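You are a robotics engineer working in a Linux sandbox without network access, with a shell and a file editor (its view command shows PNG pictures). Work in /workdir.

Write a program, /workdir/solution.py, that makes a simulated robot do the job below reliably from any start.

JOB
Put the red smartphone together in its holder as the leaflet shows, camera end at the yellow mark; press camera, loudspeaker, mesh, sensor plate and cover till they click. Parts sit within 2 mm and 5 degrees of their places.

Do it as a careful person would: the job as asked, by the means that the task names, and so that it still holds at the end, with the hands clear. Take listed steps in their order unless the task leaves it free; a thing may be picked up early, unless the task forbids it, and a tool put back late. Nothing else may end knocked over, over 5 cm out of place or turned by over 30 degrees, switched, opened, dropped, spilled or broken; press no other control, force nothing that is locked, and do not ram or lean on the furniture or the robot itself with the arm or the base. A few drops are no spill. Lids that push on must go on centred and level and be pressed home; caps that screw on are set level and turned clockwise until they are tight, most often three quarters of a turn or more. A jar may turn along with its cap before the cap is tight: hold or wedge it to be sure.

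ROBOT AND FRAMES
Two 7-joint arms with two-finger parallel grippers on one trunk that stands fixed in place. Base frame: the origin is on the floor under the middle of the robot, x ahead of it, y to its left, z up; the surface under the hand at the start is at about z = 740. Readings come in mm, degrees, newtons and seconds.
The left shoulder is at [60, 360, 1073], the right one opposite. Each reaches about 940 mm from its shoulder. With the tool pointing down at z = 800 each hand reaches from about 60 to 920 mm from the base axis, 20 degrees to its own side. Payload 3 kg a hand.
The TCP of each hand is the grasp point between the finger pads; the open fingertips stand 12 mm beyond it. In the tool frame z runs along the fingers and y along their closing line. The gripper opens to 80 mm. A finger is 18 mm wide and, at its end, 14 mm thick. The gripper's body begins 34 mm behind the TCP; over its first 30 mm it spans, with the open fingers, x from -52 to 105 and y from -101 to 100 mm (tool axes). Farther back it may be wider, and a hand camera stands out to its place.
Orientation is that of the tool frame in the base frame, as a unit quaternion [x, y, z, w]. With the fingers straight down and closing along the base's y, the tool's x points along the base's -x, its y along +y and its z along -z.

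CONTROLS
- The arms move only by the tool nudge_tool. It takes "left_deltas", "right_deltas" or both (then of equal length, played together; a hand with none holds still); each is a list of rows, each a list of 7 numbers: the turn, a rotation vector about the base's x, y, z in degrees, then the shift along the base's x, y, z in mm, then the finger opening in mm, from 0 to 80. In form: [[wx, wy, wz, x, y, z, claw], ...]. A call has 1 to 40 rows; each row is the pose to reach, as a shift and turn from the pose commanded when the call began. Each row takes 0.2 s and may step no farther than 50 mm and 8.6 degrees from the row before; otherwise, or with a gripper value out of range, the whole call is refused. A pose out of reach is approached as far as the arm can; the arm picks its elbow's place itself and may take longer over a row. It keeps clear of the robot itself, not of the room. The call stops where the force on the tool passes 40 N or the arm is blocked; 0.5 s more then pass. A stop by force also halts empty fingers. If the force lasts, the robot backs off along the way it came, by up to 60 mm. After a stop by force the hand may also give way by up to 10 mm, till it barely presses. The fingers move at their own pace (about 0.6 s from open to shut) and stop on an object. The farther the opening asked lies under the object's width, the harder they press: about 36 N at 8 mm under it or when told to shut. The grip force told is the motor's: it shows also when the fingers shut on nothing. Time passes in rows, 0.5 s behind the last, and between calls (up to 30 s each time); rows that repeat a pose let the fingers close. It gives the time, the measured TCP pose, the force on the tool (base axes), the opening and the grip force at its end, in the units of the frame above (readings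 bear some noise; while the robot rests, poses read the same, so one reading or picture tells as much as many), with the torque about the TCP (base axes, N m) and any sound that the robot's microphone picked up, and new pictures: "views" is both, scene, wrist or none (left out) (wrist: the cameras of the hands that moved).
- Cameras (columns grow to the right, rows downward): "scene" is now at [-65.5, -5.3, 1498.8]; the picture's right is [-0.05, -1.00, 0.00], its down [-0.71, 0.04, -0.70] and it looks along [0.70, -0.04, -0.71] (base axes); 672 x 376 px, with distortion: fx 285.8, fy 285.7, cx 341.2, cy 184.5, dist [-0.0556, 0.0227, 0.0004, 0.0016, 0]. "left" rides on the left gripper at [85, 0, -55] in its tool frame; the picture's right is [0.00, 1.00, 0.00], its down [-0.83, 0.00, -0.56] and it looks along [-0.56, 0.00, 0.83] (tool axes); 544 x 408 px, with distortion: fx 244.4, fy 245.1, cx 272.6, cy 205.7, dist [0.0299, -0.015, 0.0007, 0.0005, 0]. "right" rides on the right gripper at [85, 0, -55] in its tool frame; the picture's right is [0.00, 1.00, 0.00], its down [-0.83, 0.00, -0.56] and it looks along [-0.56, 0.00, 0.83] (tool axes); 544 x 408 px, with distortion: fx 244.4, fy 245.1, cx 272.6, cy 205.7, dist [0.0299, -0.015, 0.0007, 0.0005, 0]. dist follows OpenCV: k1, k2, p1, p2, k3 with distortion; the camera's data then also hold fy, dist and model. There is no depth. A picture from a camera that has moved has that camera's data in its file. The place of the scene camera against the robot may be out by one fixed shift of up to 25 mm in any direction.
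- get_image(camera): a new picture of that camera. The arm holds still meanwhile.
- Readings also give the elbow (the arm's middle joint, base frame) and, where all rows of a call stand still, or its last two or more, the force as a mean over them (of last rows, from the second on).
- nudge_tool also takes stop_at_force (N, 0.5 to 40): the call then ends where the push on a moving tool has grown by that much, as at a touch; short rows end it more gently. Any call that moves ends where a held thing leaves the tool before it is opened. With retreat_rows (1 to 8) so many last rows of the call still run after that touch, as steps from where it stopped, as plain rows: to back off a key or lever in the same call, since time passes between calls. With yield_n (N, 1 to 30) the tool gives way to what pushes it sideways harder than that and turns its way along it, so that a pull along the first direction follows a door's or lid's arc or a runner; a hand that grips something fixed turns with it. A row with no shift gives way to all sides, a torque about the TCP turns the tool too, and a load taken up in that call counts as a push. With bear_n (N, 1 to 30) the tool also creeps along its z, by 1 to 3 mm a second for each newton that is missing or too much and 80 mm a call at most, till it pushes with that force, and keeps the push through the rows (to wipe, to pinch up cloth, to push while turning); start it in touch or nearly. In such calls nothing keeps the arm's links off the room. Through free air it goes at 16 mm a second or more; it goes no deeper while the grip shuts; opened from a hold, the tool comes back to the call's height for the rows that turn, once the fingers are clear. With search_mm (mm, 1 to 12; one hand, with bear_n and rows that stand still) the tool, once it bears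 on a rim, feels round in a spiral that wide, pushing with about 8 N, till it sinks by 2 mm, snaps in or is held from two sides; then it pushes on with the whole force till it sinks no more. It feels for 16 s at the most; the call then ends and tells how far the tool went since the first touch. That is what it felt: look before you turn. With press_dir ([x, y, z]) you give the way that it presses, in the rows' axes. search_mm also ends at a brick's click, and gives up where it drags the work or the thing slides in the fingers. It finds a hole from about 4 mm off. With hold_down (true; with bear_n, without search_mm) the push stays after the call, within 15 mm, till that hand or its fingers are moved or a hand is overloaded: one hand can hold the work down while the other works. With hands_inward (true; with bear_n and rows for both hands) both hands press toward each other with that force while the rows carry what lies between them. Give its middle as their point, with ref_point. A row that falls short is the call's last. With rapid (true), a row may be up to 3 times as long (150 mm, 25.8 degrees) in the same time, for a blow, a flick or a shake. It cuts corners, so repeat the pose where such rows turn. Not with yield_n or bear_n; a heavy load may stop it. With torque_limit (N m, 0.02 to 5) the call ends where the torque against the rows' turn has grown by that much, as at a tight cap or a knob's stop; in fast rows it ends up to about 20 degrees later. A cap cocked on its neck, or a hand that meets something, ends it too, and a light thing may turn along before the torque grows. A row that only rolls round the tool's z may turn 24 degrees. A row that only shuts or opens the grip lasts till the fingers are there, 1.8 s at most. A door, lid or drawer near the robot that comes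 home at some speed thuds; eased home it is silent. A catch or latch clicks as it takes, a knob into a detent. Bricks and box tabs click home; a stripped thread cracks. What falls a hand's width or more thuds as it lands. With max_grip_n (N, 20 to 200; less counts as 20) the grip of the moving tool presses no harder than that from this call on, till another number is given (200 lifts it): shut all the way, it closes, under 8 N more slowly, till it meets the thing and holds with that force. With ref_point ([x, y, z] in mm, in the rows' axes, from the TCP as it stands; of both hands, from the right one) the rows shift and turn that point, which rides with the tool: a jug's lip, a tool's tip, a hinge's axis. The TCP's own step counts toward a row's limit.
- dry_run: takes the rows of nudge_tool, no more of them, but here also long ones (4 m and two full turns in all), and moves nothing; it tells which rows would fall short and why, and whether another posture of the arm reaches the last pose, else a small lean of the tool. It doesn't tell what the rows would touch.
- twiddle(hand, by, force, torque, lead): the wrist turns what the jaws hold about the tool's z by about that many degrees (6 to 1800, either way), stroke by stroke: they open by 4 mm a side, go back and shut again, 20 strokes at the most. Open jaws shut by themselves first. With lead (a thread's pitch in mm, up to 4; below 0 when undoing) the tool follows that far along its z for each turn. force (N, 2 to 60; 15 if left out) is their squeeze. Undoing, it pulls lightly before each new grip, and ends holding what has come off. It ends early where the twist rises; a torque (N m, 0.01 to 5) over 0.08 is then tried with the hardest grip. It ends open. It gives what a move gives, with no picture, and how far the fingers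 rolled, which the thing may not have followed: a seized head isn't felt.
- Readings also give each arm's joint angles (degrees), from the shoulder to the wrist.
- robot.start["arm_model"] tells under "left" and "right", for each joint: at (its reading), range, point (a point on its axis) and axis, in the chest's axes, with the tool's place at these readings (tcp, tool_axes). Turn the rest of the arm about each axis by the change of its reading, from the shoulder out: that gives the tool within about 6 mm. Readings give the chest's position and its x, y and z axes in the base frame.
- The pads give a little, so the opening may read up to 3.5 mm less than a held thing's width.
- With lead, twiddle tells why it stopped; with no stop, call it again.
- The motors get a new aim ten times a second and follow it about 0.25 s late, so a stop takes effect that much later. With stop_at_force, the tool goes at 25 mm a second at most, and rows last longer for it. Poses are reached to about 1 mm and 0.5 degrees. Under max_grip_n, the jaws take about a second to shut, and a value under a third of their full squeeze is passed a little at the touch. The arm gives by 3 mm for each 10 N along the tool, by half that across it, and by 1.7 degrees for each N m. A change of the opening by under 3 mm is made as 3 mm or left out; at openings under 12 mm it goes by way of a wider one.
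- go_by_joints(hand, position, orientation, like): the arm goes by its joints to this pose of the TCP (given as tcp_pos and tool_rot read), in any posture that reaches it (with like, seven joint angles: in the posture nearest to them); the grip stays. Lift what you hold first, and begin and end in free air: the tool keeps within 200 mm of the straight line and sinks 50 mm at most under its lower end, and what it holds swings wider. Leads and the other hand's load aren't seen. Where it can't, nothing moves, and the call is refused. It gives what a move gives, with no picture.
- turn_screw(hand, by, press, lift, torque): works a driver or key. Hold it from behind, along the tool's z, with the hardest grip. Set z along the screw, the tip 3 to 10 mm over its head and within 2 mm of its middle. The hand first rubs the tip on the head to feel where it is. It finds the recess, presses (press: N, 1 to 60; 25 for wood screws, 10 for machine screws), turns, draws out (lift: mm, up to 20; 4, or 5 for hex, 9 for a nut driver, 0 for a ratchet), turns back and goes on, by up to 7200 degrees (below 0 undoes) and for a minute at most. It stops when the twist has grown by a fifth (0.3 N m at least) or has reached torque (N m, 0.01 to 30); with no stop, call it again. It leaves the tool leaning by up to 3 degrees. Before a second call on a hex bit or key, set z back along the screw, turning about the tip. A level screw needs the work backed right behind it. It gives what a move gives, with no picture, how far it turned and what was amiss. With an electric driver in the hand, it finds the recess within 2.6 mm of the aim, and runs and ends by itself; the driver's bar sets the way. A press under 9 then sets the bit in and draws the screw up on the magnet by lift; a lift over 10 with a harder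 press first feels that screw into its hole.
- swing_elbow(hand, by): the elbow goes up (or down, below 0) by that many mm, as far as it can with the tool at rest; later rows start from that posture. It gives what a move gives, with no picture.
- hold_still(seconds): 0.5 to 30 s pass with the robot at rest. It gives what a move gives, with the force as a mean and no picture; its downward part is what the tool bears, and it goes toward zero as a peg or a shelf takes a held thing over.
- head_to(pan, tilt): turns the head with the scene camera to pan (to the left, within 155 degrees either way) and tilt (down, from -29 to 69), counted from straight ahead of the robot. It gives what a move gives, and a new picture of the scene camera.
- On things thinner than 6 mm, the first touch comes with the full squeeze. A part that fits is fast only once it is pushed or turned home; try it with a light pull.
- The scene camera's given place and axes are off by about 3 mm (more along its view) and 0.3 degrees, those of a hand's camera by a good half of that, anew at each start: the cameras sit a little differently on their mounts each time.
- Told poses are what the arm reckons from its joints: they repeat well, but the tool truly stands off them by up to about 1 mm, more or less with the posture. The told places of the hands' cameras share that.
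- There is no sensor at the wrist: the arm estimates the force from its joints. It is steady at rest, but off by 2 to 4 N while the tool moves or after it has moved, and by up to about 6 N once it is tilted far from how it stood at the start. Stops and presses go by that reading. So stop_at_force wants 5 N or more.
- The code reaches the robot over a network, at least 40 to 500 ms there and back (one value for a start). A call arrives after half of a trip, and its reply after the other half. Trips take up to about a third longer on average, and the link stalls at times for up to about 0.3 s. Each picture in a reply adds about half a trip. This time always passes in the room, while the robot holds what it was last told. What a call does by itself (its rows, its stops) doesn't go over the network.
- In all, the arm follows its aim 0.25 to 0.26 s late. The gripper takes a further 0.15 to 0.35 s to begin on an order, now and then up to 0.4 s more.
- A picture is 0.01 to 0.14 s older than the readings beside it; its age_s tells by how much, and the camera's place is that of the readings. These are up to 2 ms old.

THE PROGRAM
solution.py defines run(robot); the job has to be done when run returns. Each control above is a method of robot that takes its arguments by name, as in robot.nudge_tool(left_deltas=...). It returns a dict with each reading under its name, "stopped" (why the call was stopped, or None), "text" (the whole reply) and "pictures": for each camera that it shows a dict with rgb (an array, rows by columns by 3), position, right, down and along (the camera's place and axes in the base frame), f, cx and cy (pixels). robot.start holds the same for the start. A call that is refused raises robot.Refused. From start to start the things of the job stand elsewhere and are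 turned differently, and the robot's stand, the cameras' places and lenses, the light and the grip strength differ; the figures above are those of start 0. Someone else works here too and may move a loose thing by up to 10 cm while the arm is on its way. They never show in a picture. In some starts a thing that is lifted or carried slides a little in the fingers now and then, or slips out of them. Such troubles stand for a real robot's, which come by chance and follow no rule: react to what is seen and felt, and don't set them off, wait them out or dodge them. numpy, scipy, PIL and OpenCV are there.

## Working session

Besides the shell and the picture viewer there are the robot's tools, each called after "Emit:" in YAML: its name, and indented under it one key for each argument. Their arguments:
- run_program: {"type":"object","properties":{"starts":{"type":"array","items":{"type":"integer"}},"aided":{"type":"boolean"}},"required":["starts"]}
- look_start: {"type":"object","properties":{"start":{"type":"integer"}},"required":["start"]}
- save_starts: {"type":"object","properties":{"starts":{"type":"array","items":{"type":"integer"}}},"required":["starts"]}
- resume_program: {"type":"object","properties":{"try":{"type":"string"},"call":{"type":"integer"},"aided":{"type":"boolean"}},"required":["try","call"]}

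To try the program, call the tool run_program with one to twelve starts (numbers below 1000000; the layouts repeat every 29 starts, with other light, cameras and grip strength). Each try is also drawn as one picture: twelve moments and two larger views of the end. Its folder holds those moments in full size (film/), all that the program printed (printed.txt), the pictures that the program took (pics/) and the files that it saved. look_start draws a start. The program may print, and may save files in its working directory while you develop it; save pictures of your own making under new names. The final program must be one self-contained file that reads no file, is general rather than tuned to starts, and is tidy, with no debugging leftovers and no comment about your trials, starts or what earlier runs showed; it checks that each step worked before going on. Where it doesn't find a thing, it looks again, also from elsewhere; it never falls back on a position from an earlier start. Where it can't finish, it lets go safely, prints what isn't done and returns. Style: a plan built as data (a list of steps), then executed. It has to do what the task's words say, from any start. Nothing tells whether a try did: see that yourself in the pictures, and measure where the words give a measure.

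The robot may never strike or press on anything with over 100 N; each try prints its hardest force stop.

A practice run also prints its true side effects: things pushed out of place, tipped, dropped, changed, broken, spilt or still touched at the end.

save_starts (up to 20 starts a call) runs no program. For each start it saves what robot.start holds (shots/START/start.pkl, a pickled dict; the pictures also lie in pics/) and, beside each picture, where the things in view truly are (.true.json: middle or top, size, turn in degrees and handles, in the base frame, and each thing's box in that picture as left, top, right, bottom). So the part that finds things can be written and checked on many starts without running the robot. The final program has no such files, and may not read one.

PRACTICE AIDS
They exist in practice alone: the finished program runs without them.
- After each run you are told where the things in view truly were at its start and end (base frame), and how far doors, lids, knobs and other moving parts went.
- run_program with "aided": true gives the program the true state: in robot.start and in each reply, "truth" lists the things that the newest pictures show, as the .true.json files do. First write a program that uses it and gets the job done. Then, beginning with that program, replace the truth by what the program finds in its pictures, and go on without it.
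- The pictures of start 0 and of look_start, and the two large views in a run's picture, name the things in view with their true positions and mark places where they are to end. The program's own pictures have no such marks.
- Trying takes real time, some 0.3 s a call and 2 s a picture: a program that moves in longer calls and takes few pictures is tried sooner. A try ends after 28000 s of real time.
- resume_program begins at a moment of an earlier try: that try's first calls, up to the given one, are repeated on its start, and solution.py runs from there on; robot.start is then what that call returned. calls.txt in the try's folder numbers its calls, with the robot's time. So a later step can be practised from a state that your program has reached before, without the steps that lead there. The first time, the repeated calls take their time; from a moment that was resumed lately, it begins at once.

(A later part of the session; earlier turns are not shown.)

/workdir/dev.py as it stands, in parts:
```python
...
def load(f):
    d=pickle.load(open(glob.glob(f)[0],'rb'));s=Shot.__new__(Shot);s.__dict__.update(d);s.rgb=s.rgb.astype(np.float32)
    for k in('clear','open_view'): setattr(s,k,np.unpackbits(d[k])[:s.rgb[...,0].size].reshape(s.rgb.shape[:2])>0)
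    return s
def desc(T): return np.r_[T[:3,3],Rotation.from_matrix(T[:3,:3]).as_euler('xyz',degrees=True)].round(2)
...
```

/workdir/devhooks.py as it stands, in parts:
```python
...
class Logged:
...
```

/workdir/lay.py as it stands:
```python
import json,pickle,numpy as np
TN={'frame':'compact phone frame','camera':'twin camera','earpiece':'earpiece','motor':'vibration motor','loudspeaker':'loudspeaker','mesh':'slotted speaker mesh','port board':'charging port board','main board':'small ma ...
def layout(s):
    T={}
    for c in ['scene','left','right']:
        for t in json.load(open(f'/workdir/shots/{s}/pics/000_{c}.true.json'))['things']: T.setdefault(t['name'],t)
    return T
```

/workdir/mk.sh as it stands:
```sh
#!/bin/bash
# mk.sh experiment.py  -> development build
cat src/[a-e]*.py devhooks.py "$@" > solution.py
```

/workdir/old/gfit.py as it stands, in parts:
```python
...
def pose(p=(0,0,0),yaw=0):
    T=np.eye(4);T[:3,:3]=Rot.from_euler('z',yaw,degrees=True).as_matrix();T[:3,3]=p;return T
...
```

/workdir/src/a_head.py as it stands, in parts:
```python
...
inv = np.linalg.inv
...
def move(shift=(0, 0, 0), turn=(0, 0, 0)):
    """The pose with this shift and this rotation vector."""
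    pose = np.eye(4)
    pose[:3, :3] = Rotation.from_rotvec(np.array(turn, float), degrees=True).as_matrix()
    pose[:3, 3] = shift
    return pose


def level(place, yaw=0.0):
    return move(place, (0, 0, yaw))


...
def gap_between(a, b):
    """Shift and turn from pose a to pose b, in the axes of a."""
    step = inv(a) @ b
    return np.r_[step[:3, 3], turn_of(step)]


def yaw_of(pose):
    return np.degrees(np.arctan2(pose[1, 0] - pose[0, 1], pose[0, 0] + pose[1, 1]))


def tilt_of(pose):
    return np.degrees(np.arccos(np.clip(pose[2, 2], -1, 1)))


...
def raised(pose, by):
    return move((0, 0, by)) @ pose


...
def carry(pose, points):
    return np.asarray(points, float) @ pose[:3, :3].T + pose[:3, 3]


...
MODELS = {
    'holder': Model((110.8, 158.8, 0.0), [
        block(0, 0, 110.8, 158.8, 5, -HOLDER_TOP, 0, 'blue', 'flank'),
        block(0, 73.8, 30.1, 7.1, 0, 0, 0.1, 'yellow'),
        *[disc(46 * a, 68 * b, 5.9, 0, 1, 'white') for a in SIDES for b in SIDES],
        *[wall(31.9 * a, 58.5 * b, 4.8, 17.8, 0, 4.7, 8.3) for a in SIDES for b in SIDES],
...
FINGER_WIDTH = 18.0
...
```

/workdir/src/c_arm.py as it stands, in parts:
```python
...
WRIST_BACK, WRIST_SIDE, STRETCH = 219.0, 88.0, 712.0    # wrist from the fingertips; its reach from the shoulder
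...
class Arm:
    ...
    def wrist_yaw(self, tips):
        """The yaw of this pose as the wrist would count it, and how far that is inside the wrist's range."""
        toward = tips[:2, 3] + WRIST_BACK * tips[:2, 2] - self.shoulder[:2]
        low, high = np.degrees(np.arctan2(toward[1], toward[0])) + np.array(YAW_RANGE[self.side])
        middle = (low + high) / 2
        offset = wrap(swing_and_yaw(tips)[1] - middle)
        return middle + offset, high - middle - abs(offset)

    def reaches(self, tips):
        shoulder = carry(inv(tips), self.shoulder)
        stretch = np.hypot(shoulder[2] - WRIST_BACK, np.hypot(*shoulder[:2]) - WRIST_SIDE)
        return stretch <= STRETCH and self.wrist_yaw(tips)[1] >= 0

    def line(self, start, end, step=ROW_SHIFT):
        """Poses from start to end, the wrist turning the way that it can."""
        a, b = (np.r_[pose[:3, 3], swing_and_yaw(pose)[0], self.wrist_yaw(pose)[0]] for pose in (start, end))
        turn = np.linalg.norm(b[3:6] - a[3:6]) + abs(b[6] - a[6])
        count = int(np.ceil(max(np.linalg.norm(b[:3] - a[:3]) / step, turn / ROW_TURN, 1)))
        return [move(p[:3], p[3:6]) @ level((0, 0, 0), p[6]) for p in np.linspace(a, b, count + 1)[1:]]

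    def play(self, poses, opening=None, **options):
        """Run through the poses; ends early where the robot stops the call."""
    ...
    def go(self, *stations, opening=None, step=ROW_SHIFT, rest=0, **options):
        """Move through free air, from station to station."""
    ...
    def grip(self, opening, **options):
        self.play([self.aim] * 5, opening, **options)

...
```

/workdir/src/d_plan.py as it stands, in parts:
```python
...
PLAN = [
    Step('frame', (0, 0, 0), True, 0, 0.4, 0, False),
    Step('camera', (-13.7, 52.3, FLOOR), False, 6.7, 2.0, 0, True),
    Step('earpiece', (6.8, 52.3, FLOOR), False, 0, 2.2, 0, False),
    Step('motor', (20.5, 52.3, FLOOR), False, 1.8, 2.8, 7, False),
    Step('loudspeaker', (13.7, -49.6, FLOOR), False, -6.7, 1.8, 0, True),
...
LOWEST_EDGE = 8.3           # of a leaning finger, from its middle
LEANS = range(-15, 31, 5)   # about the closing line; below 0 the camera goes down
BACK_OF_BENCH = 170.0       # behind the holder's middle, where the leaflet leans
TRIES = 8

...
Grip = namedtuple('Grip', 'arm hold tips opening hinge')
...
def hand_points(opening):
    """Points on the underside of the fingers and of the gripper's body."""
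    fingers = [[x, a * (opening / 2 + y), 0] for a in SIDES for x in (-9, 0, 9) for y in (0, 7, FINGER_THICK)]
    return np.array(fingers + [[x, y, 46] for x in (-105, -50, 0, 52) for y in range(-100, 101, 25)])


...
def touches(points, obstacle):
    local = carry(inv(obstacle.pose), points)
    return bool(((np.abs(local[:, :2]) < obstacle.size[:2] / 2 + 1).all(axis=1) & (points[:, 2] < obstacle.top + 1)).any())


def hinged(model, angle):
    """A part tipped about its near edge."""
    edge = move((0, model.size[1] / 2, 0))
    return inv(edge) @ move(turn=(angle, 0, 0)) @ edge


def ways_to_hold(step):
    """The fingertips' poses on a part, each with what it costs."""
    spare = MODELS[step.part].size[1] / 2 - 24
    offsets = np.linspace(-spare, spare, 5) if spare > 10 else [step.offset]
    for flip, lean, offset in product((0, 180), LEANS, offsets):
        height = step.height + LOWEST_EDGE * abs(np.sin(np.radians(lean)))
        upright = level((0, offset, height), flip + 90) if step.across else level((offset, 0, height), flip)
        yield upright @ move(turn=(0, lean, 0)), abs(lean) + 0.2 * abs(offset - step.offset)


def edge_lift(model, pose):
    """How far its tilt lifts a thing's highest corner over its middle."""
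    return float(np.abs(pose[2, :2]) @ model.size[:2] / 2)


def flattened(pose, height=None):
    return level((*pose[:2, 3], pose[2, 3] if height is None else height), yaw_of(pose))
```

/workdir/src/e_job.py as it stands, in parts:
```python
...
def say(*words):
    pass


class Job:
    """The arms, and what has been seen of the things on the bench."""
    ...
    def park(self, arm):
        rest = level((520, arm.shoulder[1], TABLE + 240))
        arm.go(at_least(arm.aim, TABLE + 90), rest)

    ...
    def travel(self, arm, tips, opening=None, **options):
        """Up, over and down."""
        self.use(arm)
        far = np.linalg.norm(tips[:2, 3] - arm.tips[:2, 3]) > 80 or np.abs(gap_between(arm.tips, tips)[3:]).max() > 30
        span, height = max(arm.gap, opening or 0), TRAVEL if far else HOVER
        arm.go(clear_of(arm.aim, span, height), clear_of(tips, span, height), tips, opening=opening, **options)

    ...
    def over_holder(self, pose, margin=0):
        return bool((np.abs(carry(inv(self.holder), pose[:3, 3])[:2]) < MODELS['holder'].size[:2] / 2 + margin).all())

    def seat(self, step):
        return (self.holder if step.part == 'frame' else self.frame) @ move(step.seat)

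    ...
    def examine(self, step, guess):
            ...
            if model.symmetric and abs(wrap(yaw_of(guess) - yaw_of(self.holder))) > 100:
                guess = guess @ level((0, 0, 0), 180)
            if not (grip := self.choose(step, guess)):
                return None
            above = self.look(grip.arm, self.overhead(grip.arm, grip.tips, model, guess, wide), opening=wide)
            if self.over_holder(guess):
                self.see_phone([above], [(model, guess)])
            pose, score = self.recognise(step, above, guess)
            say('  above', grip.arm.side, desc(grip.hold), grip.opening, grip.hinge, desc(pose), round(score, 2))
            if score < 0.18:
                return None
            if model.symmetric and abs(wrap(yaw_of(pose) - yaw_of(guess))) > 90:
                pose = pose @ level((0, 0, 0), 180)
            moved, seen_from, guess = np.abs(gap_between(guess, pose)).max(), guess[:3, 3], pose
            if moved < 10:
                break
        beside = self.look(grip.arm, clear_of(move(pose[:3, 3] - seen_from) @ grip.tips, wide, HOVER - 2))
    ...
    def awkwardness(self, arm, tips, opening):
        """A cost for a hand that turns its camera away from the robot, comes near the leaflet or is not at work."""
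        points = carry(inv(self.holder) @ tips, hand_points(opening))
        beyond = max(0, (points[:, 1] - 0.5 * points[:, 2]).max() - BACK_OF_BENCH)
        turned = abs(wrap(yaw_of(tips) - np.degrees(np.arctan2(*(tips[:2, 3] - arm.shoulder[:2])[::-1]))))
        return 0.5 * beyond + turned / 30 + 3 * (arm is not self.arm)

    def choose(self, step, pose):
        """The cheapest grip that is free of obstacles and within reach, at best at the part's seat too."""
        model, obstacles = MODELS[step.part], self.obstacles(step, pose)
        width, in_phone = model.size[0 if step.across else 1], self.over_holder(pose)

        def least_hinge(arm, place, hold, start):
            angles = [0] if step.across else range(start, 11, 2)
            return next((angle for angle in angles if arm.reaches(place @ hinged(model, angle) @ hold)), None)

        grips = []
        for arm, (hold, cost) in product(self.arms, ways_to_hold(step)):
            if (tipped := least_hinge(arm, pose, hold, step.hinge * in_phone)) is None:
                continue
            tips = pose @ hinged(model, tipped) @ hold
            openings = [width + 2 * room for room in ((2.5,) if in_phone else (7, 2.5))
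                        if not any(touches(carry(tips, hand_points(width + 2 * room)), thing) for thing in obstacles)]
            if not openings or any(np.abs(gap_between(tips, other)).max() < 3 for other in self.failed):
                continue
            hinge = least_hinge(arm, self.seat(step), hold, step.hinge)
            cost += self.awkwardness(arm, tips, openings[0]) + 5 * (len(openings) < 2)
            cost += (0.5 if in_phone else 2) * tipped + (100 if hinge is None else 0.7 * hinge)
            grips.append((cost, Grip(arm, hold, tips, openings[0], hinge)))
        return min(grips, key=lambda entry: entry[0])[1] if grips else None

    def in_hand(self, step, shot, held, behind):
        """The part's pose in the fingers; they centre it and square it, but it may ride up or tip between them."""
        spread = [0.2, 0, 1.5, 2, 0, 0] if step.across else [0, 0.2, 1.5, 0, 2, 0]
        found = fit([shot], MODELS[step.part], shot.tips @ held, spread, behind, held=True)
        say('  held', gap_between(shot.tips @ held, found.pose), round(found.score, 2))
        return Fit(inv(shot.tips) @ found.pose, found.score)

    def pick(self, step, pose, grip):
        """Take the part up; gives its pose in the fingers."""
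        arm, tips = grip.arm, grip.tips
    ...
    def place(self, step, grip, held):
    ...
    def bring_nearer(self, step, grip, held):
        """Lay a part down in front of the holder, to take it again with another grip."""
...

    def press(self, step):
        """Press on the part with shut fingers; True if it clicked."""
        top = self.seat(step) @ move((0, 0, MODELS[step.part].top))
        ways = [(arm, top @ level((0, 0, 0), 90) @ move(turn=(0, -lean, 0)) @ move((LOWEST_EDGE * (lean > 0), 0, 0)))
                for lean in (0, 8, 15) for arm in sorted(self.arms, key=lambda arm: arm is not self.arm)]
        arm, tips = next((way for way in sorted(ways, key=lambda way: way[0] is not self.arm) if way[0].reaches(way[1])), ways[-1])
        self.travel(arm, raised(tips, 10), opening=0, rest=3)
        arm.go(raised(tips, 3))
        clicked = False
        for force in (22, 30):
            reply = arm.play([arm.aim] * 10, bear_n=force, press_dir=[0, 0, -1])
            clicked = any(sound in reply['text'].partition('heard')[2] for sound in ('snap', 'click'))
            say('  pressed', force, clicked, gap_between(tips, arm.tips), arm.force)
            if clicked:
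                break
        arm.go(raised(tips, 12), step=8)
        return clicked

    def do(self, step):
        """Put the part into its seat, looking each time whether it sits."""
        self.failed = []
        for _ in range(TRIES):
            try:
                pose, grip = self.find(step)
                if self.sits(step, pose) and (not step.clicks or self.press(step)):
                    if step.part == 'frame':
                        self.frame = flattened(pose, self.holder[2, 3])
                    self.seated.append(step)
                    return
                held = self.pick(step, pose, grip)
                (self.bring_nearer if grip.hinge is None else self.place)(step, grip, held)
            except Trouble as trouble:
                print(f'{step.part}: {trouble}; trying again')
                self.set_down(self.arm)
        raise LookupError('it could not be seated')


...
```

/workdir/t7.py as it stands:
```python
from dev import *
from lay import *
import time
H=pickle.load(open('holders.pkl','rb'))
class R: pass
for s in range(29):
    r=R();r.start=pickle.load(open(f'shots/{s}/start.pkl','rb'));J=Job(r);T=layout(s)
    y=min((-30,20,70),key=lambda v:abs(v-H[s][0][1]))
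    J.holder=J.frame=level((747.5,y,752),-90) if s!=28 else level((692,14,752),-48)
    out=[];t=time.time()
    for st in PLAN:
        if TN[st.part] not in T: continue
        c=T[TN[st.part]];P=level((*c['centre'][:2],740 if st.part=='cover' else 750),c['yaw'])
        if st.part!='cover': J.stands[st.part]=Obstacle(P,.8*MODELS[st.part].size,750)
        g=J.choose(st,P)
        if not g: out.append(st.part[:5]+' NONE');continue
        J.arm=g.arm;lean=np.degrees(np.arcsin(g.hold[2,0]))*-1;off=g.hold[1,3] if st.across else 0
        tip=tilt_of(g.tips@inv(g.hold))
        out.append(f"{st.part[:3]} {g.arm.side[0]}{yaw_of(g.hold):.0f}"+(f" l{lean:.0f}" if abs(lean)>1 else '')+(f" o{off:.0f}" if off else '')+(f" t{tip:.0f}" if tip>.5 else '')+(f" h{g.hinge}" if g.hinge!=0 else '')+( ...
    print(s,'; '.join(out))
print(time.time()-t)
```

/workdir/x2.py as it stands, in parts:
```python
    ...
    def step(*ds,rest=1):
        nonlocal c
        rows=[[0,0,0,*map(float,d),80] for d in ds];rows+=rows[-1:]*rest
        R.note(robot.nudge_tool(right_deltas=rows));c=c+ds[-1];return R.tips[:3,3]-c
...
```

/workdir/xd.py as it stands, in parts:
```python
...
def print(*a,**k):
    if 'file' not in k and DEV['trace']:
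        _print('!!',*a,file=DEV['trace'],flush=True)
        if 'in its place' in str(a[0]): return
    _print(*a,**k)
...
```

```bash
cd /workdir && cp -r src old/src2 && python - <<'E'
import re
p='src/d_plan.py';s=open(p).read()
old=s[s.index('def ways_to_hold'):s.index('def edge_lift')]
new='''def ways_to_hold(step):
    """The fingertips' poses on a part, each with how far the closing fingers swing the part round, and its cost."""
    end = MODELS[step.part].size[1] / 2 - 14
    offsets = [end * k / 5 for k in (-5, -4, -2, 0, 2, 4, 5)] if end > 20 else [step.offset]
    for flip, lean, offset, swing in product((0, 180), LEANS, offsets, SWINGS if step.across else [0]):
        height = step.height + LOWEST_EDGE * abs(np.sin(np.radians(lean)))
        upright = level((0, offset, height), flip + 90) if step.across else level((offset, 0, height), flip)
        yield upright @ move(turn=(0, lean, 0)), swing, abs(lean) + 0.2 * abs(offset - step.offset) + 3 * abs(swing)


def swung(hold, angle):
    """A part turned about the upright through the fingertips."""
    pivot = move(hold[:3, 3])
    return pivot @ level((0, 0, 0), angle) @ inv(pivot)


def rim(model):
    """Points round a part's foot."""
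    return np.array([[x, y, 0] for x in (-0.5, 0.5) for y in np.linspace(-0.5, 0.5, 9)]) * model.size


'''
s=s.replace(old,new)
s=s.replace("BACK_OF_BENCH =","SWINGS = (0, -10, 10, -20, 20)\nBACK_OF_BENCH =")
open(p,'w').write(s)
p='src/e_job.py';s=open(p).read()
old=s[s.index('    def choose'):s.index('    def in_hand')]
new='''    def choose(self, step, pose):
        """The cheapest grip that is free of obstacles and within reach, at best at the part's seat too."""
        model, obstacles = MODELS[step.part], self.obstacles(step, pose)
        in_phone = self.over_holder(pose)

        def least_hinge(arm, place, hold, start):
            angles = [0] if step.across else range(start, 11, 2)
            return next((angle for angle in angles if arm.reaches(place @ hinged(model, angle) @ hold)), None)

        def free(points):
            return not any(touches(points, thing) for thing in obstacles)

        best, least = None, np.inf
        for (hold, swing, cost), arm in product(ways_to_hold(step), self.arms):
            squared = pose @ swung(hold, swing)
            if cost >= least or (tipped := least_hinge(arm, squared, hold, step.hinge * in_phone)) is None:
                continue
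            if swing and (in_phone or not free(carry(squared, rim(model)))):
                continue
            tips, askew = squared @ hinged(model, tipped) @ hold, np.radians(abs(swing))
            width = model.size[0 if step.across else 1] / np.cos(askew) + FINGER_WIDTH * np.tan(askew)
            openings = [min(80, width + 2 * room) for room in ((2.5,) if in_phone else (7, 2.5))]
            openings = [opening for opening in openings if free(carry(tips, hand_points(opening)))]
            if not openings or any(np.abs(gap_between(tips, other)).max() < 3 for other in self.failed):
                continue
            hinge = least_hinge(arm, self.seat(step), hold, step.hinge) if abs(hold[1, 3]) < BRACKETS_BEGIN else None
            cost += self.awkwardness(arm, tips, openings[0]) + 5 * (len(openings) < 2)
            cost += (0.5 if in_phone else 2) * tipped + (100 if hinge is None else 0.7 * hinge)
            if cost < least:
                best, least = Grip(arm, hold, tips, openings[0], hinge), cost
        return best

'''
s=s.replace(old,new);open(p,'w').write(s)
p='src/d_plan.py';s=open(p).read()
s=s.replace("TRIES = 8","BRACKETS_BEGIN = 39.0       # fingers farther than this from the frame's middle meet the holder's brackets\nTRIES = 8");open(p,'w').write(s)
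p='t7.py';s=open(p).read()
s=s.replace("tip=tilt_of(g.tips@inv(g.hold))","tip=tilt_of(g.tips@inv(g.hold));sw=yaw_of(inv(P)@g.tips@inv(g.hold))").replace("+(f\" t{tip","+(f' SW{sw:.0f}' if abs(sw)>1 else '')+(f\" t{tip")
open(p,'w').write(s)
E
python t7.py | cut -d';' -f1,8-
```

```text
0 fra l90; mai r90; sen r90; bat r90; cov r90
1 fra l90; mai r90 l-5; sen r90; bat r90 l-5; cov r-90 tight
2 fra l90; mai r90; sen r90; bat r90; cover NONE
3 fra l90; mai r-90 l20; sen l90 l-15; bat r90 l-5; cov l-90
4 fra l90; mai r90; sen r90; bat r90; cov r-90 l5 o38
5 fra l90; mai r90 l-10; sen r90 l-10; bat r90; cov r-90
6 fra l90; mai r90 l-5; sen r90; bat r90 l-5; cov r-90
7 fra l90; mai r90; sen r90; bat r90; cov r-90
8 fra l90; mai r90 l-10; sen r90 l-10; bat r90; cov r90
9 fra l90; mai r90; sen r90; bat r90; cov r90
10 fra l90; mai r90; sen r90; bat r90; cov l90 l-5 o-19 tight
11 fra l90; mai r90; sen r90; bat r90; cov l-90 l-15 o38 hNone
12 fra l90; mai r90; sen r90; bat r90; cover NONE
13 fra l90; mai r-90 l20; sen r-90 l20; bat r90 l-5; cov l90 o38
14 fra l90; mai r90 l-5; sen r90; bat r90 l-5; cov l90
15 fra l90; mai r-90 l20; sen r-90 l20; bat r90 l-15; cov l-90
16 fra l90; mai r90; sen r90; bat r90; cov r-90
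17 fra l90; mai r90; sen r90; bat r90; cov r90
18 fra l90; mai r-90 l20; sen r-90 l20; bat r90 l-5; cov l-90
19 fra l90; mai r90 l-5; sen r90; bat r90; cov r90
20 fra l90; mai r-90 l20; sen r-90 l20; bat r-90 l20; cov l-90 l-10 o-19
21 fra l90; mai r90 l-10; sen r90 l-10; bat r90; cov r90
22 fra l90; mai r90 l-5; sen r90; bat r90 l-5; cov l90 l-15 o48 hNone
23 fra l90; mai r90 l-5; sen r90; bat r90 l-5; cov r-90
24 fra l90; mai r90 l-5; sen r90; bat r90 l-5; cov r-90
25 fra l90; mai r90; sen r90; bat r90; cov r-90 o-19
26 fra l90; mai r-90 l20; sen l90 l-15; bat r90 l-5; cov l-90
27 fra l90; mai r90; sen r90; bat r90; cov r90
28 fra r90; mai r-90 l30 SW-10; sen r90 l-10; bat r90 l-10; cov r-90
0.17877602577209473
```

```bash
cd /workdir && cat > t8.py <<'E'
from dev import *
from lay import *
class R: pass
for s in (2,12,11):
    r=R();r.start=pickle.load(open(f'shots/{s}/start.pkl','rb'));J=Job(r);T=layout(s)
    J.holder=J.frame=level((747.5,-30,752),-90)
    st=PLAN[-1];c=T[TN[st.part]];P=level((*c['centre'][:2],740),c['yaw']);M=MODELS['cover'];ob=J.obstacles(st,P)
    out=[]
    for (hold,swing,cost),arm in product(ways_to_hold(st),J.arms):
        sq=P@swung(hold,swing);tips=sq@hold
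        sh=carry(inv(tips),arm.shoulder);stretch=np.hypot(sh[2]-WRIST_BACK,np.hypot(*sh[:2])-WRIST_SIDE)
        fr=not any(touches(carry(tips,hand_points(76)),o) for o in ob);fr2=not any(touches(carry(sq,rim(M)),o) for o in ob)
        out.append((round(stretch),arm.side,round(yaw_of(hold)),round(-np.degrees(np.arcsin(hold[2,0]))),round(hold[1,3]),swing,round(arm.wrist_yaw(tips)[1]),fr,fr2))
    print(s)
    for o in sorted(o for o in out if o[6]>-10 and o[7] and o[8])[:8]: print('  ',o)
E
python t8.py
```

```text
2
   (717, 'left', -90, -15, 48, 20, 154, True, True)
   (717, 'left', 90, 30, 48, 0, 0, True, True)
   (720, 'left', 90, 30, 38, 0, -1, True, True)
   (721, 'left', -90, -15, 38, 20, 155, True, True)
   (721, 'left', 90, 25, 48, 0, -1, True, True)
   (723, 'left', -90, -15, 48, 10, 144, True, True)
   (724, 'left', 90, 25, 38, 0, -2, True, True)
   (725, 'left', 90, 20, 48, 0, -2, True, True)
12
   (716, 'left', -90, 25, -48, -20, 81, True, True)
   (716, 'left', -90, 30, -19, -20, 80, True, True)
   (718, 'left', -90, 25, -38, -20, 80, True, True)
   (721, 'left', -90, 25, -19, -20, 79, True, True)
   (721, 'right', -90, 25, -48, -20, 14, True, True)
   (722, 'left', -90, 20, -48, -20, 80, True, True)
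   (723, 'right', -90, 25, -48, -10, 3, True, True)
   (724, 'left', -90, 20, -38, -20, 79, True, True)
11
   (682, 'left', 90, 25, 48, 10, 44, True, True)
   (688, 'left', 90, 25, 38, 0, 33, True, True)
   (688, 'left', 90, 25, 48, 20, 55, True, True)
   (691, 'left', 90, 25, 38, 10, 44, True, True)
   (693, 'left', 90, 20, 48, 10, 44, True, True)
   (696, 'left', 90, 30, 19, -20, 10, True, True)
   (697, 'left', 90, 25, 38, 20, 55, True, True)
   (698, 'left', 90, 20, 48, 20, 55, True, True)
```

```bash
cd /workdir && cat > x7.py <<'E'

def run(robot):
    robot=Logged(robot);J=Job(robot);L=J.arms[0]
    for a in J.arms: J.park(a)
    t=robot.truth['compact back cover'];c=np.array(t['centre']);print(c,t['yaw'],t['tilt'])
    top=np.r_[c[:2],c[2]+4.9]
    d=L.shoulder[:2]-c[:2];d/=np.linalg.norm(d);yaw=np.degrees(np.arctan2(d[1],d[0]))
    for lean in (20,25,30,35,40):
        tips=level(top,yaw)@move(turn=(0,lean,0))@move((-8.3,0,0))
        sh=carry(inv(tips),L.shoulder);print(lean,np.hypot(sh[2]-WRIST_BACK,np.hypot(*sh[:2])-WRIST_SIDE),L.wrist_yaw(tips))
        if L.reaches(tips): break
    J.travel(L,raised(tips,10),opening=0,rest=3,views='both')
    L.go(raised(tips,3))
    L.play([L.aim]*4,bear_n=6,press_dir=[0,0,-1]);print(gap_between(tips,L.tips),L.force)
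    L.play(L.line(L.aim,move((*(40*d),0))@L.aim,4),bear_n=6,press_dir=[0,0,-1],views='both');print(desc(L.tips)-desc(tips),L.force)
    L.go(raised(L.tips,30),views='both')
    t=robot.truth['compact back cover'];print(t['centre'],t['yaw'],t['tilt'])
E
./mk.sh x7.py
```

```text
(no output)
```

Emit:
run_program:
  starts: [2,12,11]
  aided: true

```text
start 2: the program ran to its end; ended at 20 s after 9 calls; force stops 0; side effects: none; picture: runs/015_start2/film.png
truly, at the start (base frame, mm): compact phone frame middle [715.0, 166.0, 752.0], turned -83.0 degrees; earpiece middle [680.0, -224.0, 752.0], turned -85.0 degrees; vibration motor middle [630.0, -226.0, 752.0], turned -91.0 degrees; charging port board middle [732.0, -222.0, 752.0], turned -91.0 degrees; small main board middle [838.0, -217.0, 752.0], turned -86.0 degrees; compact battery middle [819.0, -136.0, 753.0], turned -90.0 degrees; twin camera middle [745.0, -139.0, 753.0], turned -92.0 degrees; loudspeaker middle [689.0, -141.0, 752.0], turned -85.0 degrees; slotted speaker mesh middle [633.0, -144.0, 751.0], turned -88.0 degrees; fingerprint sensor plate middle [784.0, -219.0, 750.0], turned -90.0 degrees; compact back cover middle [873.0, 94.0, 745.0], turned 12.0 degrees; parts mat middle [718.0, 123.0, 745.0], turned -85.0 degrees; new small screen middle [640.0, -370.0, 752.0], turned -90.0 degrees; parts mat middle [731.0, -182.0, 745.0], turned -88.0 degrees; parts mat middle [728.0, -370.0, 745.0], turned -90.0 degrees; keypad middle [712.0, -505.0, 762.0], turned -90.0 degrees
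truly, at the end (base frame, mm): compact phone frame middle [715.0, 166.0, 752.0], turned -83.0 degrees; earpiece middle [680.0, -224.0, 752.0], turned -85.0 degrees; vibration motor middle [630.0, -226.0, 752.0], turned -91.0 degrees; charging port board middle [732.0, -222.0, 752.0], turned -91.0 degrees; small main board middle [838.0, -217.0, 752.0], turned -86.0 degrees; compact battery middle [819.0, -136.0, 753.0], turned -90.0 degrees; twin camera middle [745.0, -139.0, 753.0], turned -92.0 degrees; loudspeaker middle [689.0, -141.0, 752.0], turned -85.0 degrees; slotted speaker mesh middle [633.0, -144.0, 751.0], turned -88.0 degrees; fingerprint sensor plate middle [784.0, -219.0, 750.0], turned -90.0 degrees; compact back cover middle [843.0, 102.0, 745.0], turned 11.0 degrees; parts mat middle [718.0, 123.0, 745.0], turned -85.0 degrees; leaflet middle [1063.0, -50.0, 873.0], turned -88.0 degrees; new small screen middle [640.0, -370.0, 752.0], turned -90.0 degrees; parts mat middle [731.0, -182.0, 745.0], turned -88.0 degrees; parts mat middle [728.0, -370.0, 745.0], turned -90.0 degrees
[873.  94. 745.] 12.0 0
20 720.146946116084 (np.float64(-198.1129467968603), np.float64(20.0))
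25 708.4104665619349 (np.float64(-198.1129467968603), np.float64(20.0))
[-0.29 -0.44 -0.76  0.09  0.16 -0.02] [-0.3  1.4  6.5]
[-36.39  11.41  -0.56   0.18   0.29   0.  ] [ 3.9 -0.8  5.1]
[843.0, 102.0, 745.0] 11.0 0

start 12: the program ran to its end; ended at 19 s after 9 calls; force stops 0; side effects: none; picture: runs/015_start12/film.png
truly, at the start (base frame, mm): compact phone frame middle [697.0, 183.0, 752.0], turned -94.0 degrees; earpiece middle [660.0, -238.0, 752.0], turned -80.0 degrees; vibration motor middle [611.0, -244.0, 752.0], turned -86.0 degrees; charging port board middle [712.0, -231.0, 752.0], turned -86.0 degrees; small main board middle [817.0, -218.0, 752.0], turned -81.0 degrees; compact battery middle [791.0, -139.0, 753.0], turned -85.0 degrees; twin camera middle [717.0, -148.0, 753.0], turned -87.0 degrees; loudspeaker middle [662.0, -155.0, 752.0], turned -80.0 degrees; slotted speaker mesh middle [606.0, -162.0, 751.0], turned -83.0 degrees; fingerprint sensor plate middle [763.0, -225.0, 750.0], turned -85.0 degrees; compact back cover middle [864.0, 83.0, 745.0], turned -37.0 degrees; new small screen middle [640.0, -370.0, 752.0], turned -90.0 degrees; parts mat middle [693.0, 139.0, 745.0], turned -96.0 degrees; parts mat middle [707.0, -192.0, 745.0], turned -83.0 degrees; parts mat middle [728.0, -370.0, 745.0], turned -90.0 degrees; keypad middle [712.0, -505.0, 762.0], turned -90.0 degrees
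truly, at the end (base frame, mm): compact phone frame middle [697.0, 183.0, 752.0], turned -94.0 degrees; earpiece middle [660.0, -238.0, 752.0], turned -80.0 degrees; vibration motor middle [611.0, -244.0, 752.0], turned -86.0 degrees; charging port board middle [712.0, -231.0, 752.0], turned -86.0 degrees; small main board middle [817.0, -218.0, 752.0], turned -81.0 degrees; compact battery middle [791.0, -139.0, 753.0], turned -85.0 degrees; twin camera middle [717.0, -148.0, 753.0], turned -87.0 degrees; loudspeaker middle [662.0, -155.0, 752.0], turned -80.0 degrees; slotted speaker mesh middle [606.0, -162.0, 751.0], turned -83.0 degrees; fingerprint sensor plate middle [763.0, -225.0, 750.0], turned -85.0 degrees; compact back cover middle [832.0, 94.0, 745.0], turned -37.0 degrees; parts mat middle [693.0, 139.0, 745.0], turned -96.0 degrees; leaflet middle [1038.0, -10.0, 873.0], turned -90.0 degrees; new small screen middle [640.0, -370.0, 752.0], turned -90.0 degrees; parts mat middle [707.0, -192.0, 745.0], turned -83.0 degrees; parts mat middle [728.0, -370.0, 745.0], turned -90.0 degrees
[864.  83. 745.] -37.0 0
20 715.3638684910168 (np.float64(-199.01023110668757), np.float64(20.0))
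25 703.6540303183593 (np.float64(-199.01023110668757), np.float64(20.0))
[-1.19 -0.37 -0.19  0.08  0.19  0.16] [-2.   1.9  6.3]
[-35.42  12.96   0.56   0.09   0.55   0.14] [ 1.5 -0.9  6.2]
[832.0, 94.0, 745.0] -37.0 0

start 11: the program ran to its end; ended at 22 s after 9 calls; force stops 0; side effects: none; picture: runs/015_start11/film.png
truly, at the start (base frame, mm): compact phone frame middle [753.0, 190.0, 752.0], turned -87.0 degrees; earpiece middle [671.0, -213.0, 752.0], turned -92.0 degrees; vibration motor middle [621.0, -208.0, 752.0], turned -98.0 degrees; charging port board middle [723.0, -218.0, 752.0], turned -98.0 degrees; small main board middle [828.0, -228.0, 752.0], turned -93.0 degrees; compact battery middle [820.0, -145.0, 753.0], turned -97.0 degrees; twin camera middle [746.0, -138.0, 753.0], turned -99.0 degrees; loudspeaker middle [690.0, -133.0, 752.0], turned -92.0 degrees; slotted speaker mesh middle [635.0, -127.0, 751.0], turned -95.0 degrees; fingerprint sensor plate middle [774.0, -223.0, 750.0], turned -97.0 degrees; compact back cover middle [884.0, 60.0, 746.0], turned 81.0 degrees; new small screen middle [640.0, -370.0, 752.0], turned -90.0 degrees; parts mat middle [753.0, 146.0, 745.0], turned -89.0 degrees; parts mat middle [726.0, -178.0, 745.0], turned -95.0 degrees; parts mat middle [728.0, -370.0, 745.0], turned -90.0 degrees; keypad middle [712.0, -505.0, 762.0], turned -90.0 degrees
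truly, at the end (base frame, mm): compact phone frame middle [752.0, 190.0, 752.0], turned -87.0 degrees; earpiece middle [671.0, -213.0, 752.0], turned -92.0 degrees; vibration motor middle [621.0, -208.0, 752.0], turned -98.0 degrees; charging port board middle [723.0, -218.0, 752.0], turned -98.0 degrees; small main board middle [828.0, -228.0, 752.0], turned -93.0 degrees; compact battery middle [820.0, -145.0, 753.0], turned -97.0 degrees; twin camera middle [746.0, -138.0, 753.0], turned -99.0 degrees; loudspeaker middle [690.0, -133.0, 752.0], turned -92.0 degrees; slotted speaker mesh middle [635.0, -127.0, 751.0], turned -95.0 degrees; fingerprint sensor plate middle [774.0, -223.0, 750.0], turned -97.0 degrees; compact back cover middle [871.0, 65.0, 747.0], turned 81.0 degrees; parts mat middle [753.0, 146.0, 745.0], turned -89.0 degrees; leaflet middle [1076.0, -50.0, 873.0], turned -92.0 degrees; new small screen middle [640.0, -370.0, 752.0], turned -90.0 degrees; parts mat middle [726.0, -178.0, 745.0], turned -95.0 degrees; parts mat middle [728.0, -370.0, 745.0], turned -90.0 degrees
[884.  60. 746.] 81.0 1
20 740.9560933320278 (np.float64(-200.00376592266508), np.float64(20.0))
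25 729.0975026087096 (np.float64(-200.00376592266508), np.float64(20.0))
30 719.1366881623788 (np.float64(-200.00376592266508), np.float64(20.0))
35 711.2305839630747 (np.float64(-200.00376592266508), np.float64(20.0))
[-0.44 -0.49  0.71 -0.08  0.21  0.05] [ 1.8 -0.7  5.5]
[-36.46  13.38   1.65  -0.07   0.32   0.04] [ 4.2 -3.1  5.4]
[871.0, 65.0, 747.0] 81.0 2
```

```bash
cd /workdir && cat > t8.py <<'E'
from dev import *
from lay import *
class R: pass
for s in (28,):
    r=R();r.start=pickle.load(open(f'shots/{s}/start.pkl','rb'));J=Job(r);T=layout(s)
    J.holder=J.frame=level((692,14,752),-48)
    st=PLAN[7];c=T[TN[st.part]];P=level((*c['centre'][:2],750),c['yaw']);M=MODELS[st.part];ob=J.obstacles(st,P)
    out=[]
    for (hold,swing,cost),arm in product(ways_to_hold(st),J.arms):
        sq=P@swung(hold,swing);tips=sq@hold
        sh=carry(inv(tips),arm.shoulder);stretch=np.hypot(sh[2]-WRIST_BACK,np.hypot(*sh[:2])-WRIST_SIDE)
        out.append((round(stretch),arm.side,round(yaw_of(hold)),round(-np.degrees(np.arcsin(hold[2,0]))),round(hold[1,3]),swing,round(arm.wrist_yaw(tips)[1])))
    print(s)
    for o in sorted(o for o in out if o[6]>-15 and o[0]<740)[:30]: print('  ',o)
E
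python t8.py
```

```text
28
   (701, 'right', -90, 30, 0, -20, 15)
   (703, 'right', -90, 30, 0, -10, 3)
   (708, 'right', -90, 30, 0, 0, -8)
   (711, 'right', -90, 25, 0, -20, 15)
   (713, 'right', -90, 25, 0, -10, 4)
   (717, 'right', -90, 25, 0, 0, -7)
   (722, 'right', -90, 20, 0, -20, 15)
   (724, 'right', -90, 20, 0, -10, 4)
   (728, 'right', -90, 20, 0, 0, -7)
   (736, 'right', -90, 15, 0, -20, 15)
   (736, 'right', 90, -15, 0, -20, 115)
   (737, 'right', -90, 15, 0, -10, 4)
   (737, 'right', 90, -15, 0, -10, 126)
```

```bash
cd /workdir && python - <<'E'
p='src/e_job.py';s=open(p).read()
s=s.replace('''    def choose(self, step, pose):
        """The cheapest grip that is free of obstacles and within reach, at best at the part's seat too."""''','''    def choose(self, step, pose):
        """A grip on the part or, where there is none, a fingertip on its top."""
        return self.pinch(step, pose) or self.poke(carry(pose, (0, 0, MODELS[step.part].top)))

    def poke(self, point):
        """Shut fingers on a point; they lean where the arm needs that."""
        for leans in ((0, -8, -15), range(20, 41, 5)):
            for arm, lean in product(sorted(self.arms, key=lambda arm: arm is not self.arm), leans):
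                tips = (level(point, yaw_of(self.holder) + (-90 if lean > 0 else 90)) @ move(turn=(0, lean, 0))
                        @ move((-LOWEST_EDGE * np.sign(lean), 0, 0)))
                if arm.reaches(tips):
                    return Grip(arm, None, tips, 0, None)
        return None

    def pinch(self, step, pose):
        """The cheapest grip that is free of obstacles and within reach, at best at the part's seat too."""''')
old=s[s.index('    def press(self'):s.index('    def do(self')]
new='''    def touch_down(self, grip):
        self.travel(grip.arm, raised(grip.tips, 10), opening=0, rest=3)
        grip.arm.go(raised(grip.tips, 3))

    def drag(self, step, pose, grip):
        """Draw a part along under a fingertip, toward a place where it can be gripped."""
        arm, model, obstacles = grip.arm, MODELS[step.part], self.obstacles(step, pose)
        home = np.degrees(np.arctan2(*(arm.shoulder - pose[:3, 3])[1::-1]))
        for length, turn in product((15, 30, 50, 80), (0, -30, 30, -60, 60, -90, 90)):
            shift = carry(level((0, 0, 0), home + turn), (length, 0, 0))
            swept = np.vstack([carry(pose, rim(model)) + part * shift for part in (0.25, 0.5, 0.75, 1, 1.3)])
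            tried = any(np.linalg.norm(shift - other[:3, 3]) < 1 for other in self.failed)
            if not tried and not any(touches(swept, thing) for thing in obstacles) and self.pinch(step, move(shift) @ pose):
                break
        else:
            raise LookupError('it cannot be gripped where it lies')
        self.failed.append(move(shift))
        self.touch_down(grip)
        arm.play([arm.aim] * 4 + arm.line(arm.aim, move(1.3 * shift) @ arm.aim, 4), bear_n=6, press_dir=[0, 0, -1])
        arm.go(raised(arm.tips, 15), step=8)
        self.last_seen[step.part] = move(shift) @ pose

    def press(self, step):
        """Press on the part with shut fingers; True if it clicked."""
        if not (grip := self.poke(carry(self.seat(step), (0, 0, MODELS[step.part].top)))):
            raise LookupError('it is too far away to be pressed')
        self.touch_down(grip)
        arm, clicked = grip.arm, False
        for force in (22, 30):
            reply = arm.play([arm.aim] * 10, bear_n=force, press_dir=[0, 0, -1])
            clicked = any(sound in reply['text'].partition('heard')[2] for sound in ('snap', 'click'))
            say('  pressed', force, clicked, gap_between(grip.tips, arm.tips), arm.force)
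            if clicked:
                break
        arm.go(raised(grip.tips, 12), step=8)
        return clicked

'''
s=s.replace(old,new)
s=s.replace('''                held = self.pick(step, pose, grip)
                (self.bring_nearer if grip.hinge is None else self.place)(step, grip, held)
''','''                if grip.hold is None:
                    self.drag(step, pose, grip)
                elif grip.hinge is None:
                    self.bring_nearer(step, grip, self.pick(step, pose, grip))
                else:
                    self.place(step, grip, self.pick(step, pose, grip))
''')
s=s.replace("say('  above', grip.arm.side, desc(grip.hold),","say('  above', grip.arm.side, None if grip.hold is None else desc(grip.hold),")
open(p,'w').write(s)
p='t7.py';s=open(p).read()
s=s.replace("        J.arm=g.arm;","        if g.hold is None: out.append(st.part[:5]+f' DRAG {tilt_of(g.tips):.0f}');continue\n        J.arm=g.arm;")
open(p,'w').write(s)
E
python t7.py | grep -E 'DRAG|NONE|None'; ./mk.sh xd.py
```

```text
2 fra l90; cam r180 h8; ear r180 h6; mot r180 h7; lou r180; mes r180; por r180; mai r90; sen r90; bat r90; cover DRAG 25
11 fra l90; cam r180 h8; ear r180 h6; mot r180 h7; lou r180; mes r180; por r180; mai r90; sen r90; bat r90; cov l-90 l-15 o38 hNone
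12 fra l90; cam r180 h8; ear r180 h6; mot r180 h7; lou r180; mes r180; por r180; mai r90; sen r90; bat r90; cover DRAG 25
22 fra l90; cam r180 h8; ear r180 h6; mot r180 h7; lou r180; mes r180; por r180; mai r90 l-5; sen r90; bat r90 l-5; cov l90 l-15 o48 hNone
```

Emit:
run_program:
  starts: [2,13,28,5]
  aided: true

```text
start 2: the program ran to its end; ended at 734 s after 334 calls; force stops 0; side effects: none; picture: runs/016_start2/film.png
truly, at the start (base frame, mm): compact phone frame middle [715.0, 166.0, 752.0], turned -83.0 degrees; earpiece middle [680.0, -224.0, 752.0], turned -85.0 degrees; vibration motor middle [630.0, -226.0, 752.0], turned -91.0 degrees; charging port board middle [732.0, -222.0, 752.0], turned -91.0 degrees; small main board middle [838.0, -217.0, 752.0], turned -86.0 degrees; compact battery middle [819.0, -136.0, 753.0], turned -90.0 degrees; twin camera middle [745.0, -139.0, 753.0], turned -92.0 degrees; loudspeaker middle [689.0, -141.0, 752.0], turned -85.0 degrees; slotted speaker mesh middle [633.0, -144.0, 751.0], turned -88.0 degrees; fingerprint sensor plate middle [784.0, -219.0, 750.0], turned -90.0 degrees; compact back cover middle [873.0, 94.0, 745.0], turned 12.0 degrees; parts mat middle [718.0, 123.0, 745.0], turned -85.0 degrees; new small screen middle [640.0, -370.0, 752.0], turned -90.0 degrees; parts mat middle [731.0, -182.0, 745.0], turned -88.0 degrees; parts mat middle [728.0, -370.0, 745.0], turned -90.0 degrees; keypad middle [712.0, -505.0, 762.0], turned -90.0 degrees
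truly, at the end (base frame, mm): compact phone frame middle [748.0, -30.0, 754.0], turned -90.0 degrees; compact battery middle [738.0, -45.0, 759.0], turned -92.0 degrees; loudspeaker middle [698.0, -44.0, 758.0], turned -90.0 degrees; compact back cover middle [748.0, -29.0, 763.0], turned -90.0 degrees; new small screen middle [640.0, -370.0, 752.0], turned -90.0 degrees; parts mat middle [728.0, -370.0, 745.0], turned -90.0 degrees; keypad middle [712.0, -505.0, 762.0], turned -90.0 degrees; front cover middle [738.0, -505.0, 760.0], turned -90.0 degrees; cracked small screen middle [764.0, -505.0, 760.0], turned -90.0 degrees; parts mat middle [731.0, -182.0, 745.0], turned -88.0 degrees; parts mat middle [718.0, 123.0, 745.0], turned -85.0 degrees; red scrap tray middle [738.0, -635.0, 751.0], turned -90.0 degrees
cover: the left arm was stopped (stopped in row 10 (left hand): the held thing left the tool; the commanded pose is now the measured one); trying again
Stopped: it was not found. Not done: cover.
calls 334 real 404

start 13: the program ran to its end; ended at 467 s after 216 calls; force stops 0; side effects: none; picture: runs/016_start13/film.png
truly, at the start (base frame, mm): compact phone frame middle [716.0, 292.0, 752.0], turned -89.0 degrees; earpiece middle [651.0, -158.0, 752.0], turned -85.0 degrees; vibration motor middle [601.0, -160.0, 752.0], turned -91.0 degrees; charging port board middle [703.0, -157.0, 752.0], turned -91.0 degrees; small main board middle [809.0, -154.0, 752.0], turned -86.0 degrees; compact battery middle [790.0, -72.0, 753.0], turned -90.0 degrees; twin camera middle [716.0, -75.0, 753.0], turned -92.0 degrees; loudspeaker middle [660.0, -76.0, 752.0], turned -85.0 degrees; slotted speaker mesh middle [604.0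, -78.0, 751.0], turned -88.0 degrees; fingerprint sensor plate middle [755.0, -155.0, 750.0], turned -90.0 degrees; compact back cover middle [783.0, 171.0, 747.0], turned -80.0 degrees; new small screen middle [640.0, -270.0, 752.0], turned -90.0 degrees; parts mat middle [728.0, -270.0, 745.0], turned -90.0 degrees; parts mat middle [702.0, -117.0, 745.0], turned -88.0 degrees; keypad middle [712.0, -405.0, 762.0], turned -90.0 degrees; front cover middle [738.0, -405.0, 760.0], turned -90.0 degrees
truly, at the end (base frame, mm): compact phone frame middle [748.0, 72.0, 759.0], turned -88.0 degrees; earpiece middle [799.0, 66.0, 764.0], turned -64.0 degrees; vibration motor middle [797.0, 49.0, 764.0], turned 140.0 degrees; charging port board middle [698.0, 83.0, 760.0], turned -87.0 degrees; small main board middle [778.0, 73.0, 763.0], turned -84.0 degrees; compact battery middle [790.0, -72.0, 753.0], turned -90.0 degrees; twin camera middle [800.0, 88.0, 766.0], turned -87.0 degrees; loudspeaker middle [699.0, 57.0, 759.0], turned -87.0 degrees; slotted speaker mesh middle [695.0, 56.0, 762.0], turned -87.0 degrees; fingerprint sensor plate middle [755.0, -155.0, 750.0], turned -90.0 degrees; compact back cover middle [783.0, 171.0, 747.0], turned -80.0 degrees; new small screen middle [640.0, -270.0, 752.0], turned -90.0 degrees; keypad middle [712.0, -405.0, 762.0], turned -90.0 degrees; front cover middle [738.0, -405.0, 760.0], turned -90.0 degrees; parts mat middle [715.0, 248.0, 745.0], turned -91.0 degrees; parts mat middle [728.0, -270.0, 745.0], turned -90.0 degrees
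main board: the right arm was stopped (stopped in row 3 (right hand): the held thing left the tool; the commanded pose is now the measured one); trying again
Stopped: it was not found. Not done: main board, sensor plate, battery, cover.
calls 216 real 222

start 28: the program ran to its end; ended at 353 s after 164 calls; force stops 0; side effects: none; picture: runs/016_start28/film.png
truly, at the start (base frame, mm): compact phone frame middle [526.0, 131.0, 752.0], turned -50.0 degrees; earpiece middle [759.0, -178.0, 752.0], turned -45.0 degrees; vibration motor middle [722.0, -211.0, 752.0], turned -51.0 degrees; charging port board middle [797.0, -143.0, 752.0], turned -51.0 degrees; small main board middle [876.0, -72.0, 752.0], turned -46.0 degrees; compact battery middle [809.0, -22.0, 753.0], turned -50.0 degrees; twin camera middle [754.0, -71.0, 753.0], turned -52.0 degrees; loudspeaker middle [713.0, -109.0, 752.0], turned -45.0 degrees; slotted speaker mesh middle [671.0, -147.0, 751.0], turned -48.0 degrees; fingerprint sensor plate middle [836.0, -108.0, 750.0], turned -50.0 degrees; compact back cover middle [531.0, -8.0, 747.0], turned 123.0 degrees; parts mat middle [553.0, 97.0, 745.0], turned -52.0 degrees; new small screen middle [856.0, -304.0, 752.0], turned -45.0 degrees; parts mat middle [770.0, -113.0, 745.0], turned -48.0 degrees; leaflet middle [913.0, 225.0, 873.0], turned -34.0 degrees; parts mat middle [918.0, -242.0, 745.0], turned -45.0 degrees
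truly, at the end (base frame, mm): compact phone frame middle [692.0, 13.0, 754.0], turned -45.0 degrees; earpiece middle [734.0, 44.0, 758.0], turned -45.0 degrees; vibration motor middle [744.0, 35.0, 758.0], turned -45.0 degrees; charging port board middle [647.0, -12.0, 757.0], turned -45.0 degrees; small main board middle [876.0, -72.0, 752.0], turned -46.0 degrees; compact battery middle [809.0, -22.0, 753.0], turned -50.0 degrees; twin camera middle [719.0, 59.0, 759.0], turned -45.0 degrees; loudspeaker middle [666.0, -32.0, 758.0], turned -46.0 degrees; slotted speaker mesh middle [663.0, -35.0, 761.0], turned -46.0 degrees; fingerprint sensor plate middle [836.0, -108.0, 750.0], turned -50.0 degrees; compact back cover middle [531.0, -8.0, 747.0], turned 123.0 degrees; parts mat middle [553.0, 97.0, 745.0], turned -52.0 degrees; new small screen middle [856.0, -304.0, 752.0], turned -45.0 degrees; parts mat middle [770.0, -113.0, 745.0], turned -48.0 degrees; leaflet middle [913.0, 225.0, 873.0], turned -34.0 degrees
main board: the right arm fell short; trying again
main board: the right arm fell short; trying again
Stopped: the right arm fell short. Not done: main board, sensor plate, battery, cover.
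calls 164 real 166

start 5: the program ran to its end; ended at 309 s after 141 calls; force stops 0; side effects: none; picture: runs/016_start5/film.png
truly, at the start (base frame, mm): compact phone frame middle [705.0, 225.0, 752.0], turned -102.0 degrees; earpiece middle [654.0, -187.0, 752.0], turned -91.0 degrees; vibration motor middle [604.0, -184.0, 752.0], turned -97.0 degrees; charging port board middle [706.0, -190.0, 752.0], turned -97.0 degrees; small main board middle [811.0, -197.0, 752.0], turned -92.0 degrees; compact battery middle [801.0, -114.0, 753.0], turned -96.0 degrees; twin camera middle [727.0, -109.0, 753.0], turned -98.0 degrees; loudspeaker middle [671.0, -106.0, 752.0], turned -91.0 degrees; slotted speaker mesh middle [615.0, -102.0, 751.0], turned -94.0 degrees; fingerprint sensor plate middle [758.0, -193.0, 750.0], turned -96.0 degrees; compact back cover middle [616.0, 129.0, 747.0], turned -174.0 degrees; new small screen middle [640.0, -320.0, 752.0], turned -90.0 degrees; parts mat middle [694.0, 182.0, 745.0], turned -104.0 degrees; parts mat middle [708.0, -150.0, 745.0], turned -94.0 degrees; parts mat middle [728.0, -320.0, 745.0], turned -90.0 degrees; keypad middle [712.0, -455.0, 762.0], turned -90.0 degrees
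truly, at the end (base frame, mm): compact phone frame middle [748.0, 20.0, 754.0], turned -90.0 degrees; earpiece middle [800.0, 13.0, 758.0], turned -89.0 degrees; vibration motor middle [756.0, -84.0, 745.0], turned -94.0 degrees; charging port board middle [706.0, -191.0, 752.0], turned -97.0 degrees; small main board middle [812.0, -198.0, 752.0], turned -92.0 degrees; compact battery middle [810.0, -108.0, 753.0], turned -94.0 degrees; twin camera middle [800.0, 34.0, 759.0], turned -90.0 degrees; loudspeaker middle [672.0, -107.0, 752.0], turned -91.0 degrees; slotted speaker mesh middle [616.0, -103.0, 751.0], turned -94.0 degrees; fingerprint sensor plate middle [758.0, -194.0, 750.0], turned -96.0 degrees; compact back cover middle [616.0, 129.0, 747.0], turned -174.0 degrees; new small screen middle [640.0, -320.0, 752.0], turned -90.0 degrees; keypad middle [712.0, -455.0, 762.0], turned -90.0 degrees; parts mat middle [728.0, -320.0, 745.0], turned -90.0 degrees; front cover middle [738.0, -455.0, 760.0], turned -90.0 degrees; cracked small screen middle [764.0, -455.0, 760.0], turned -90.0 degrees
motor: the left arm was stopped (stopped in row 9 (left hand): the held thing left the tool; the commanded pose is now the measured one); trying again
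motor: the fingers did not get down beside it; trying again
motor: the fingers did not get down beside it; trying again
motor: the fingers did not get down beside it; trying again
motor: the fingers did not get down beside it; trying again
motor: the fingers did not get down beside it; trying again
motor: the fingers did not get down beside it; trying again
motor: the fingers did not get down beside it; trying again
Stopped: it could not be seated. Not done: motor, loudspeaker, mesh, port board, main board, sensor plate, battery, cover.
calls 141 real 132
```

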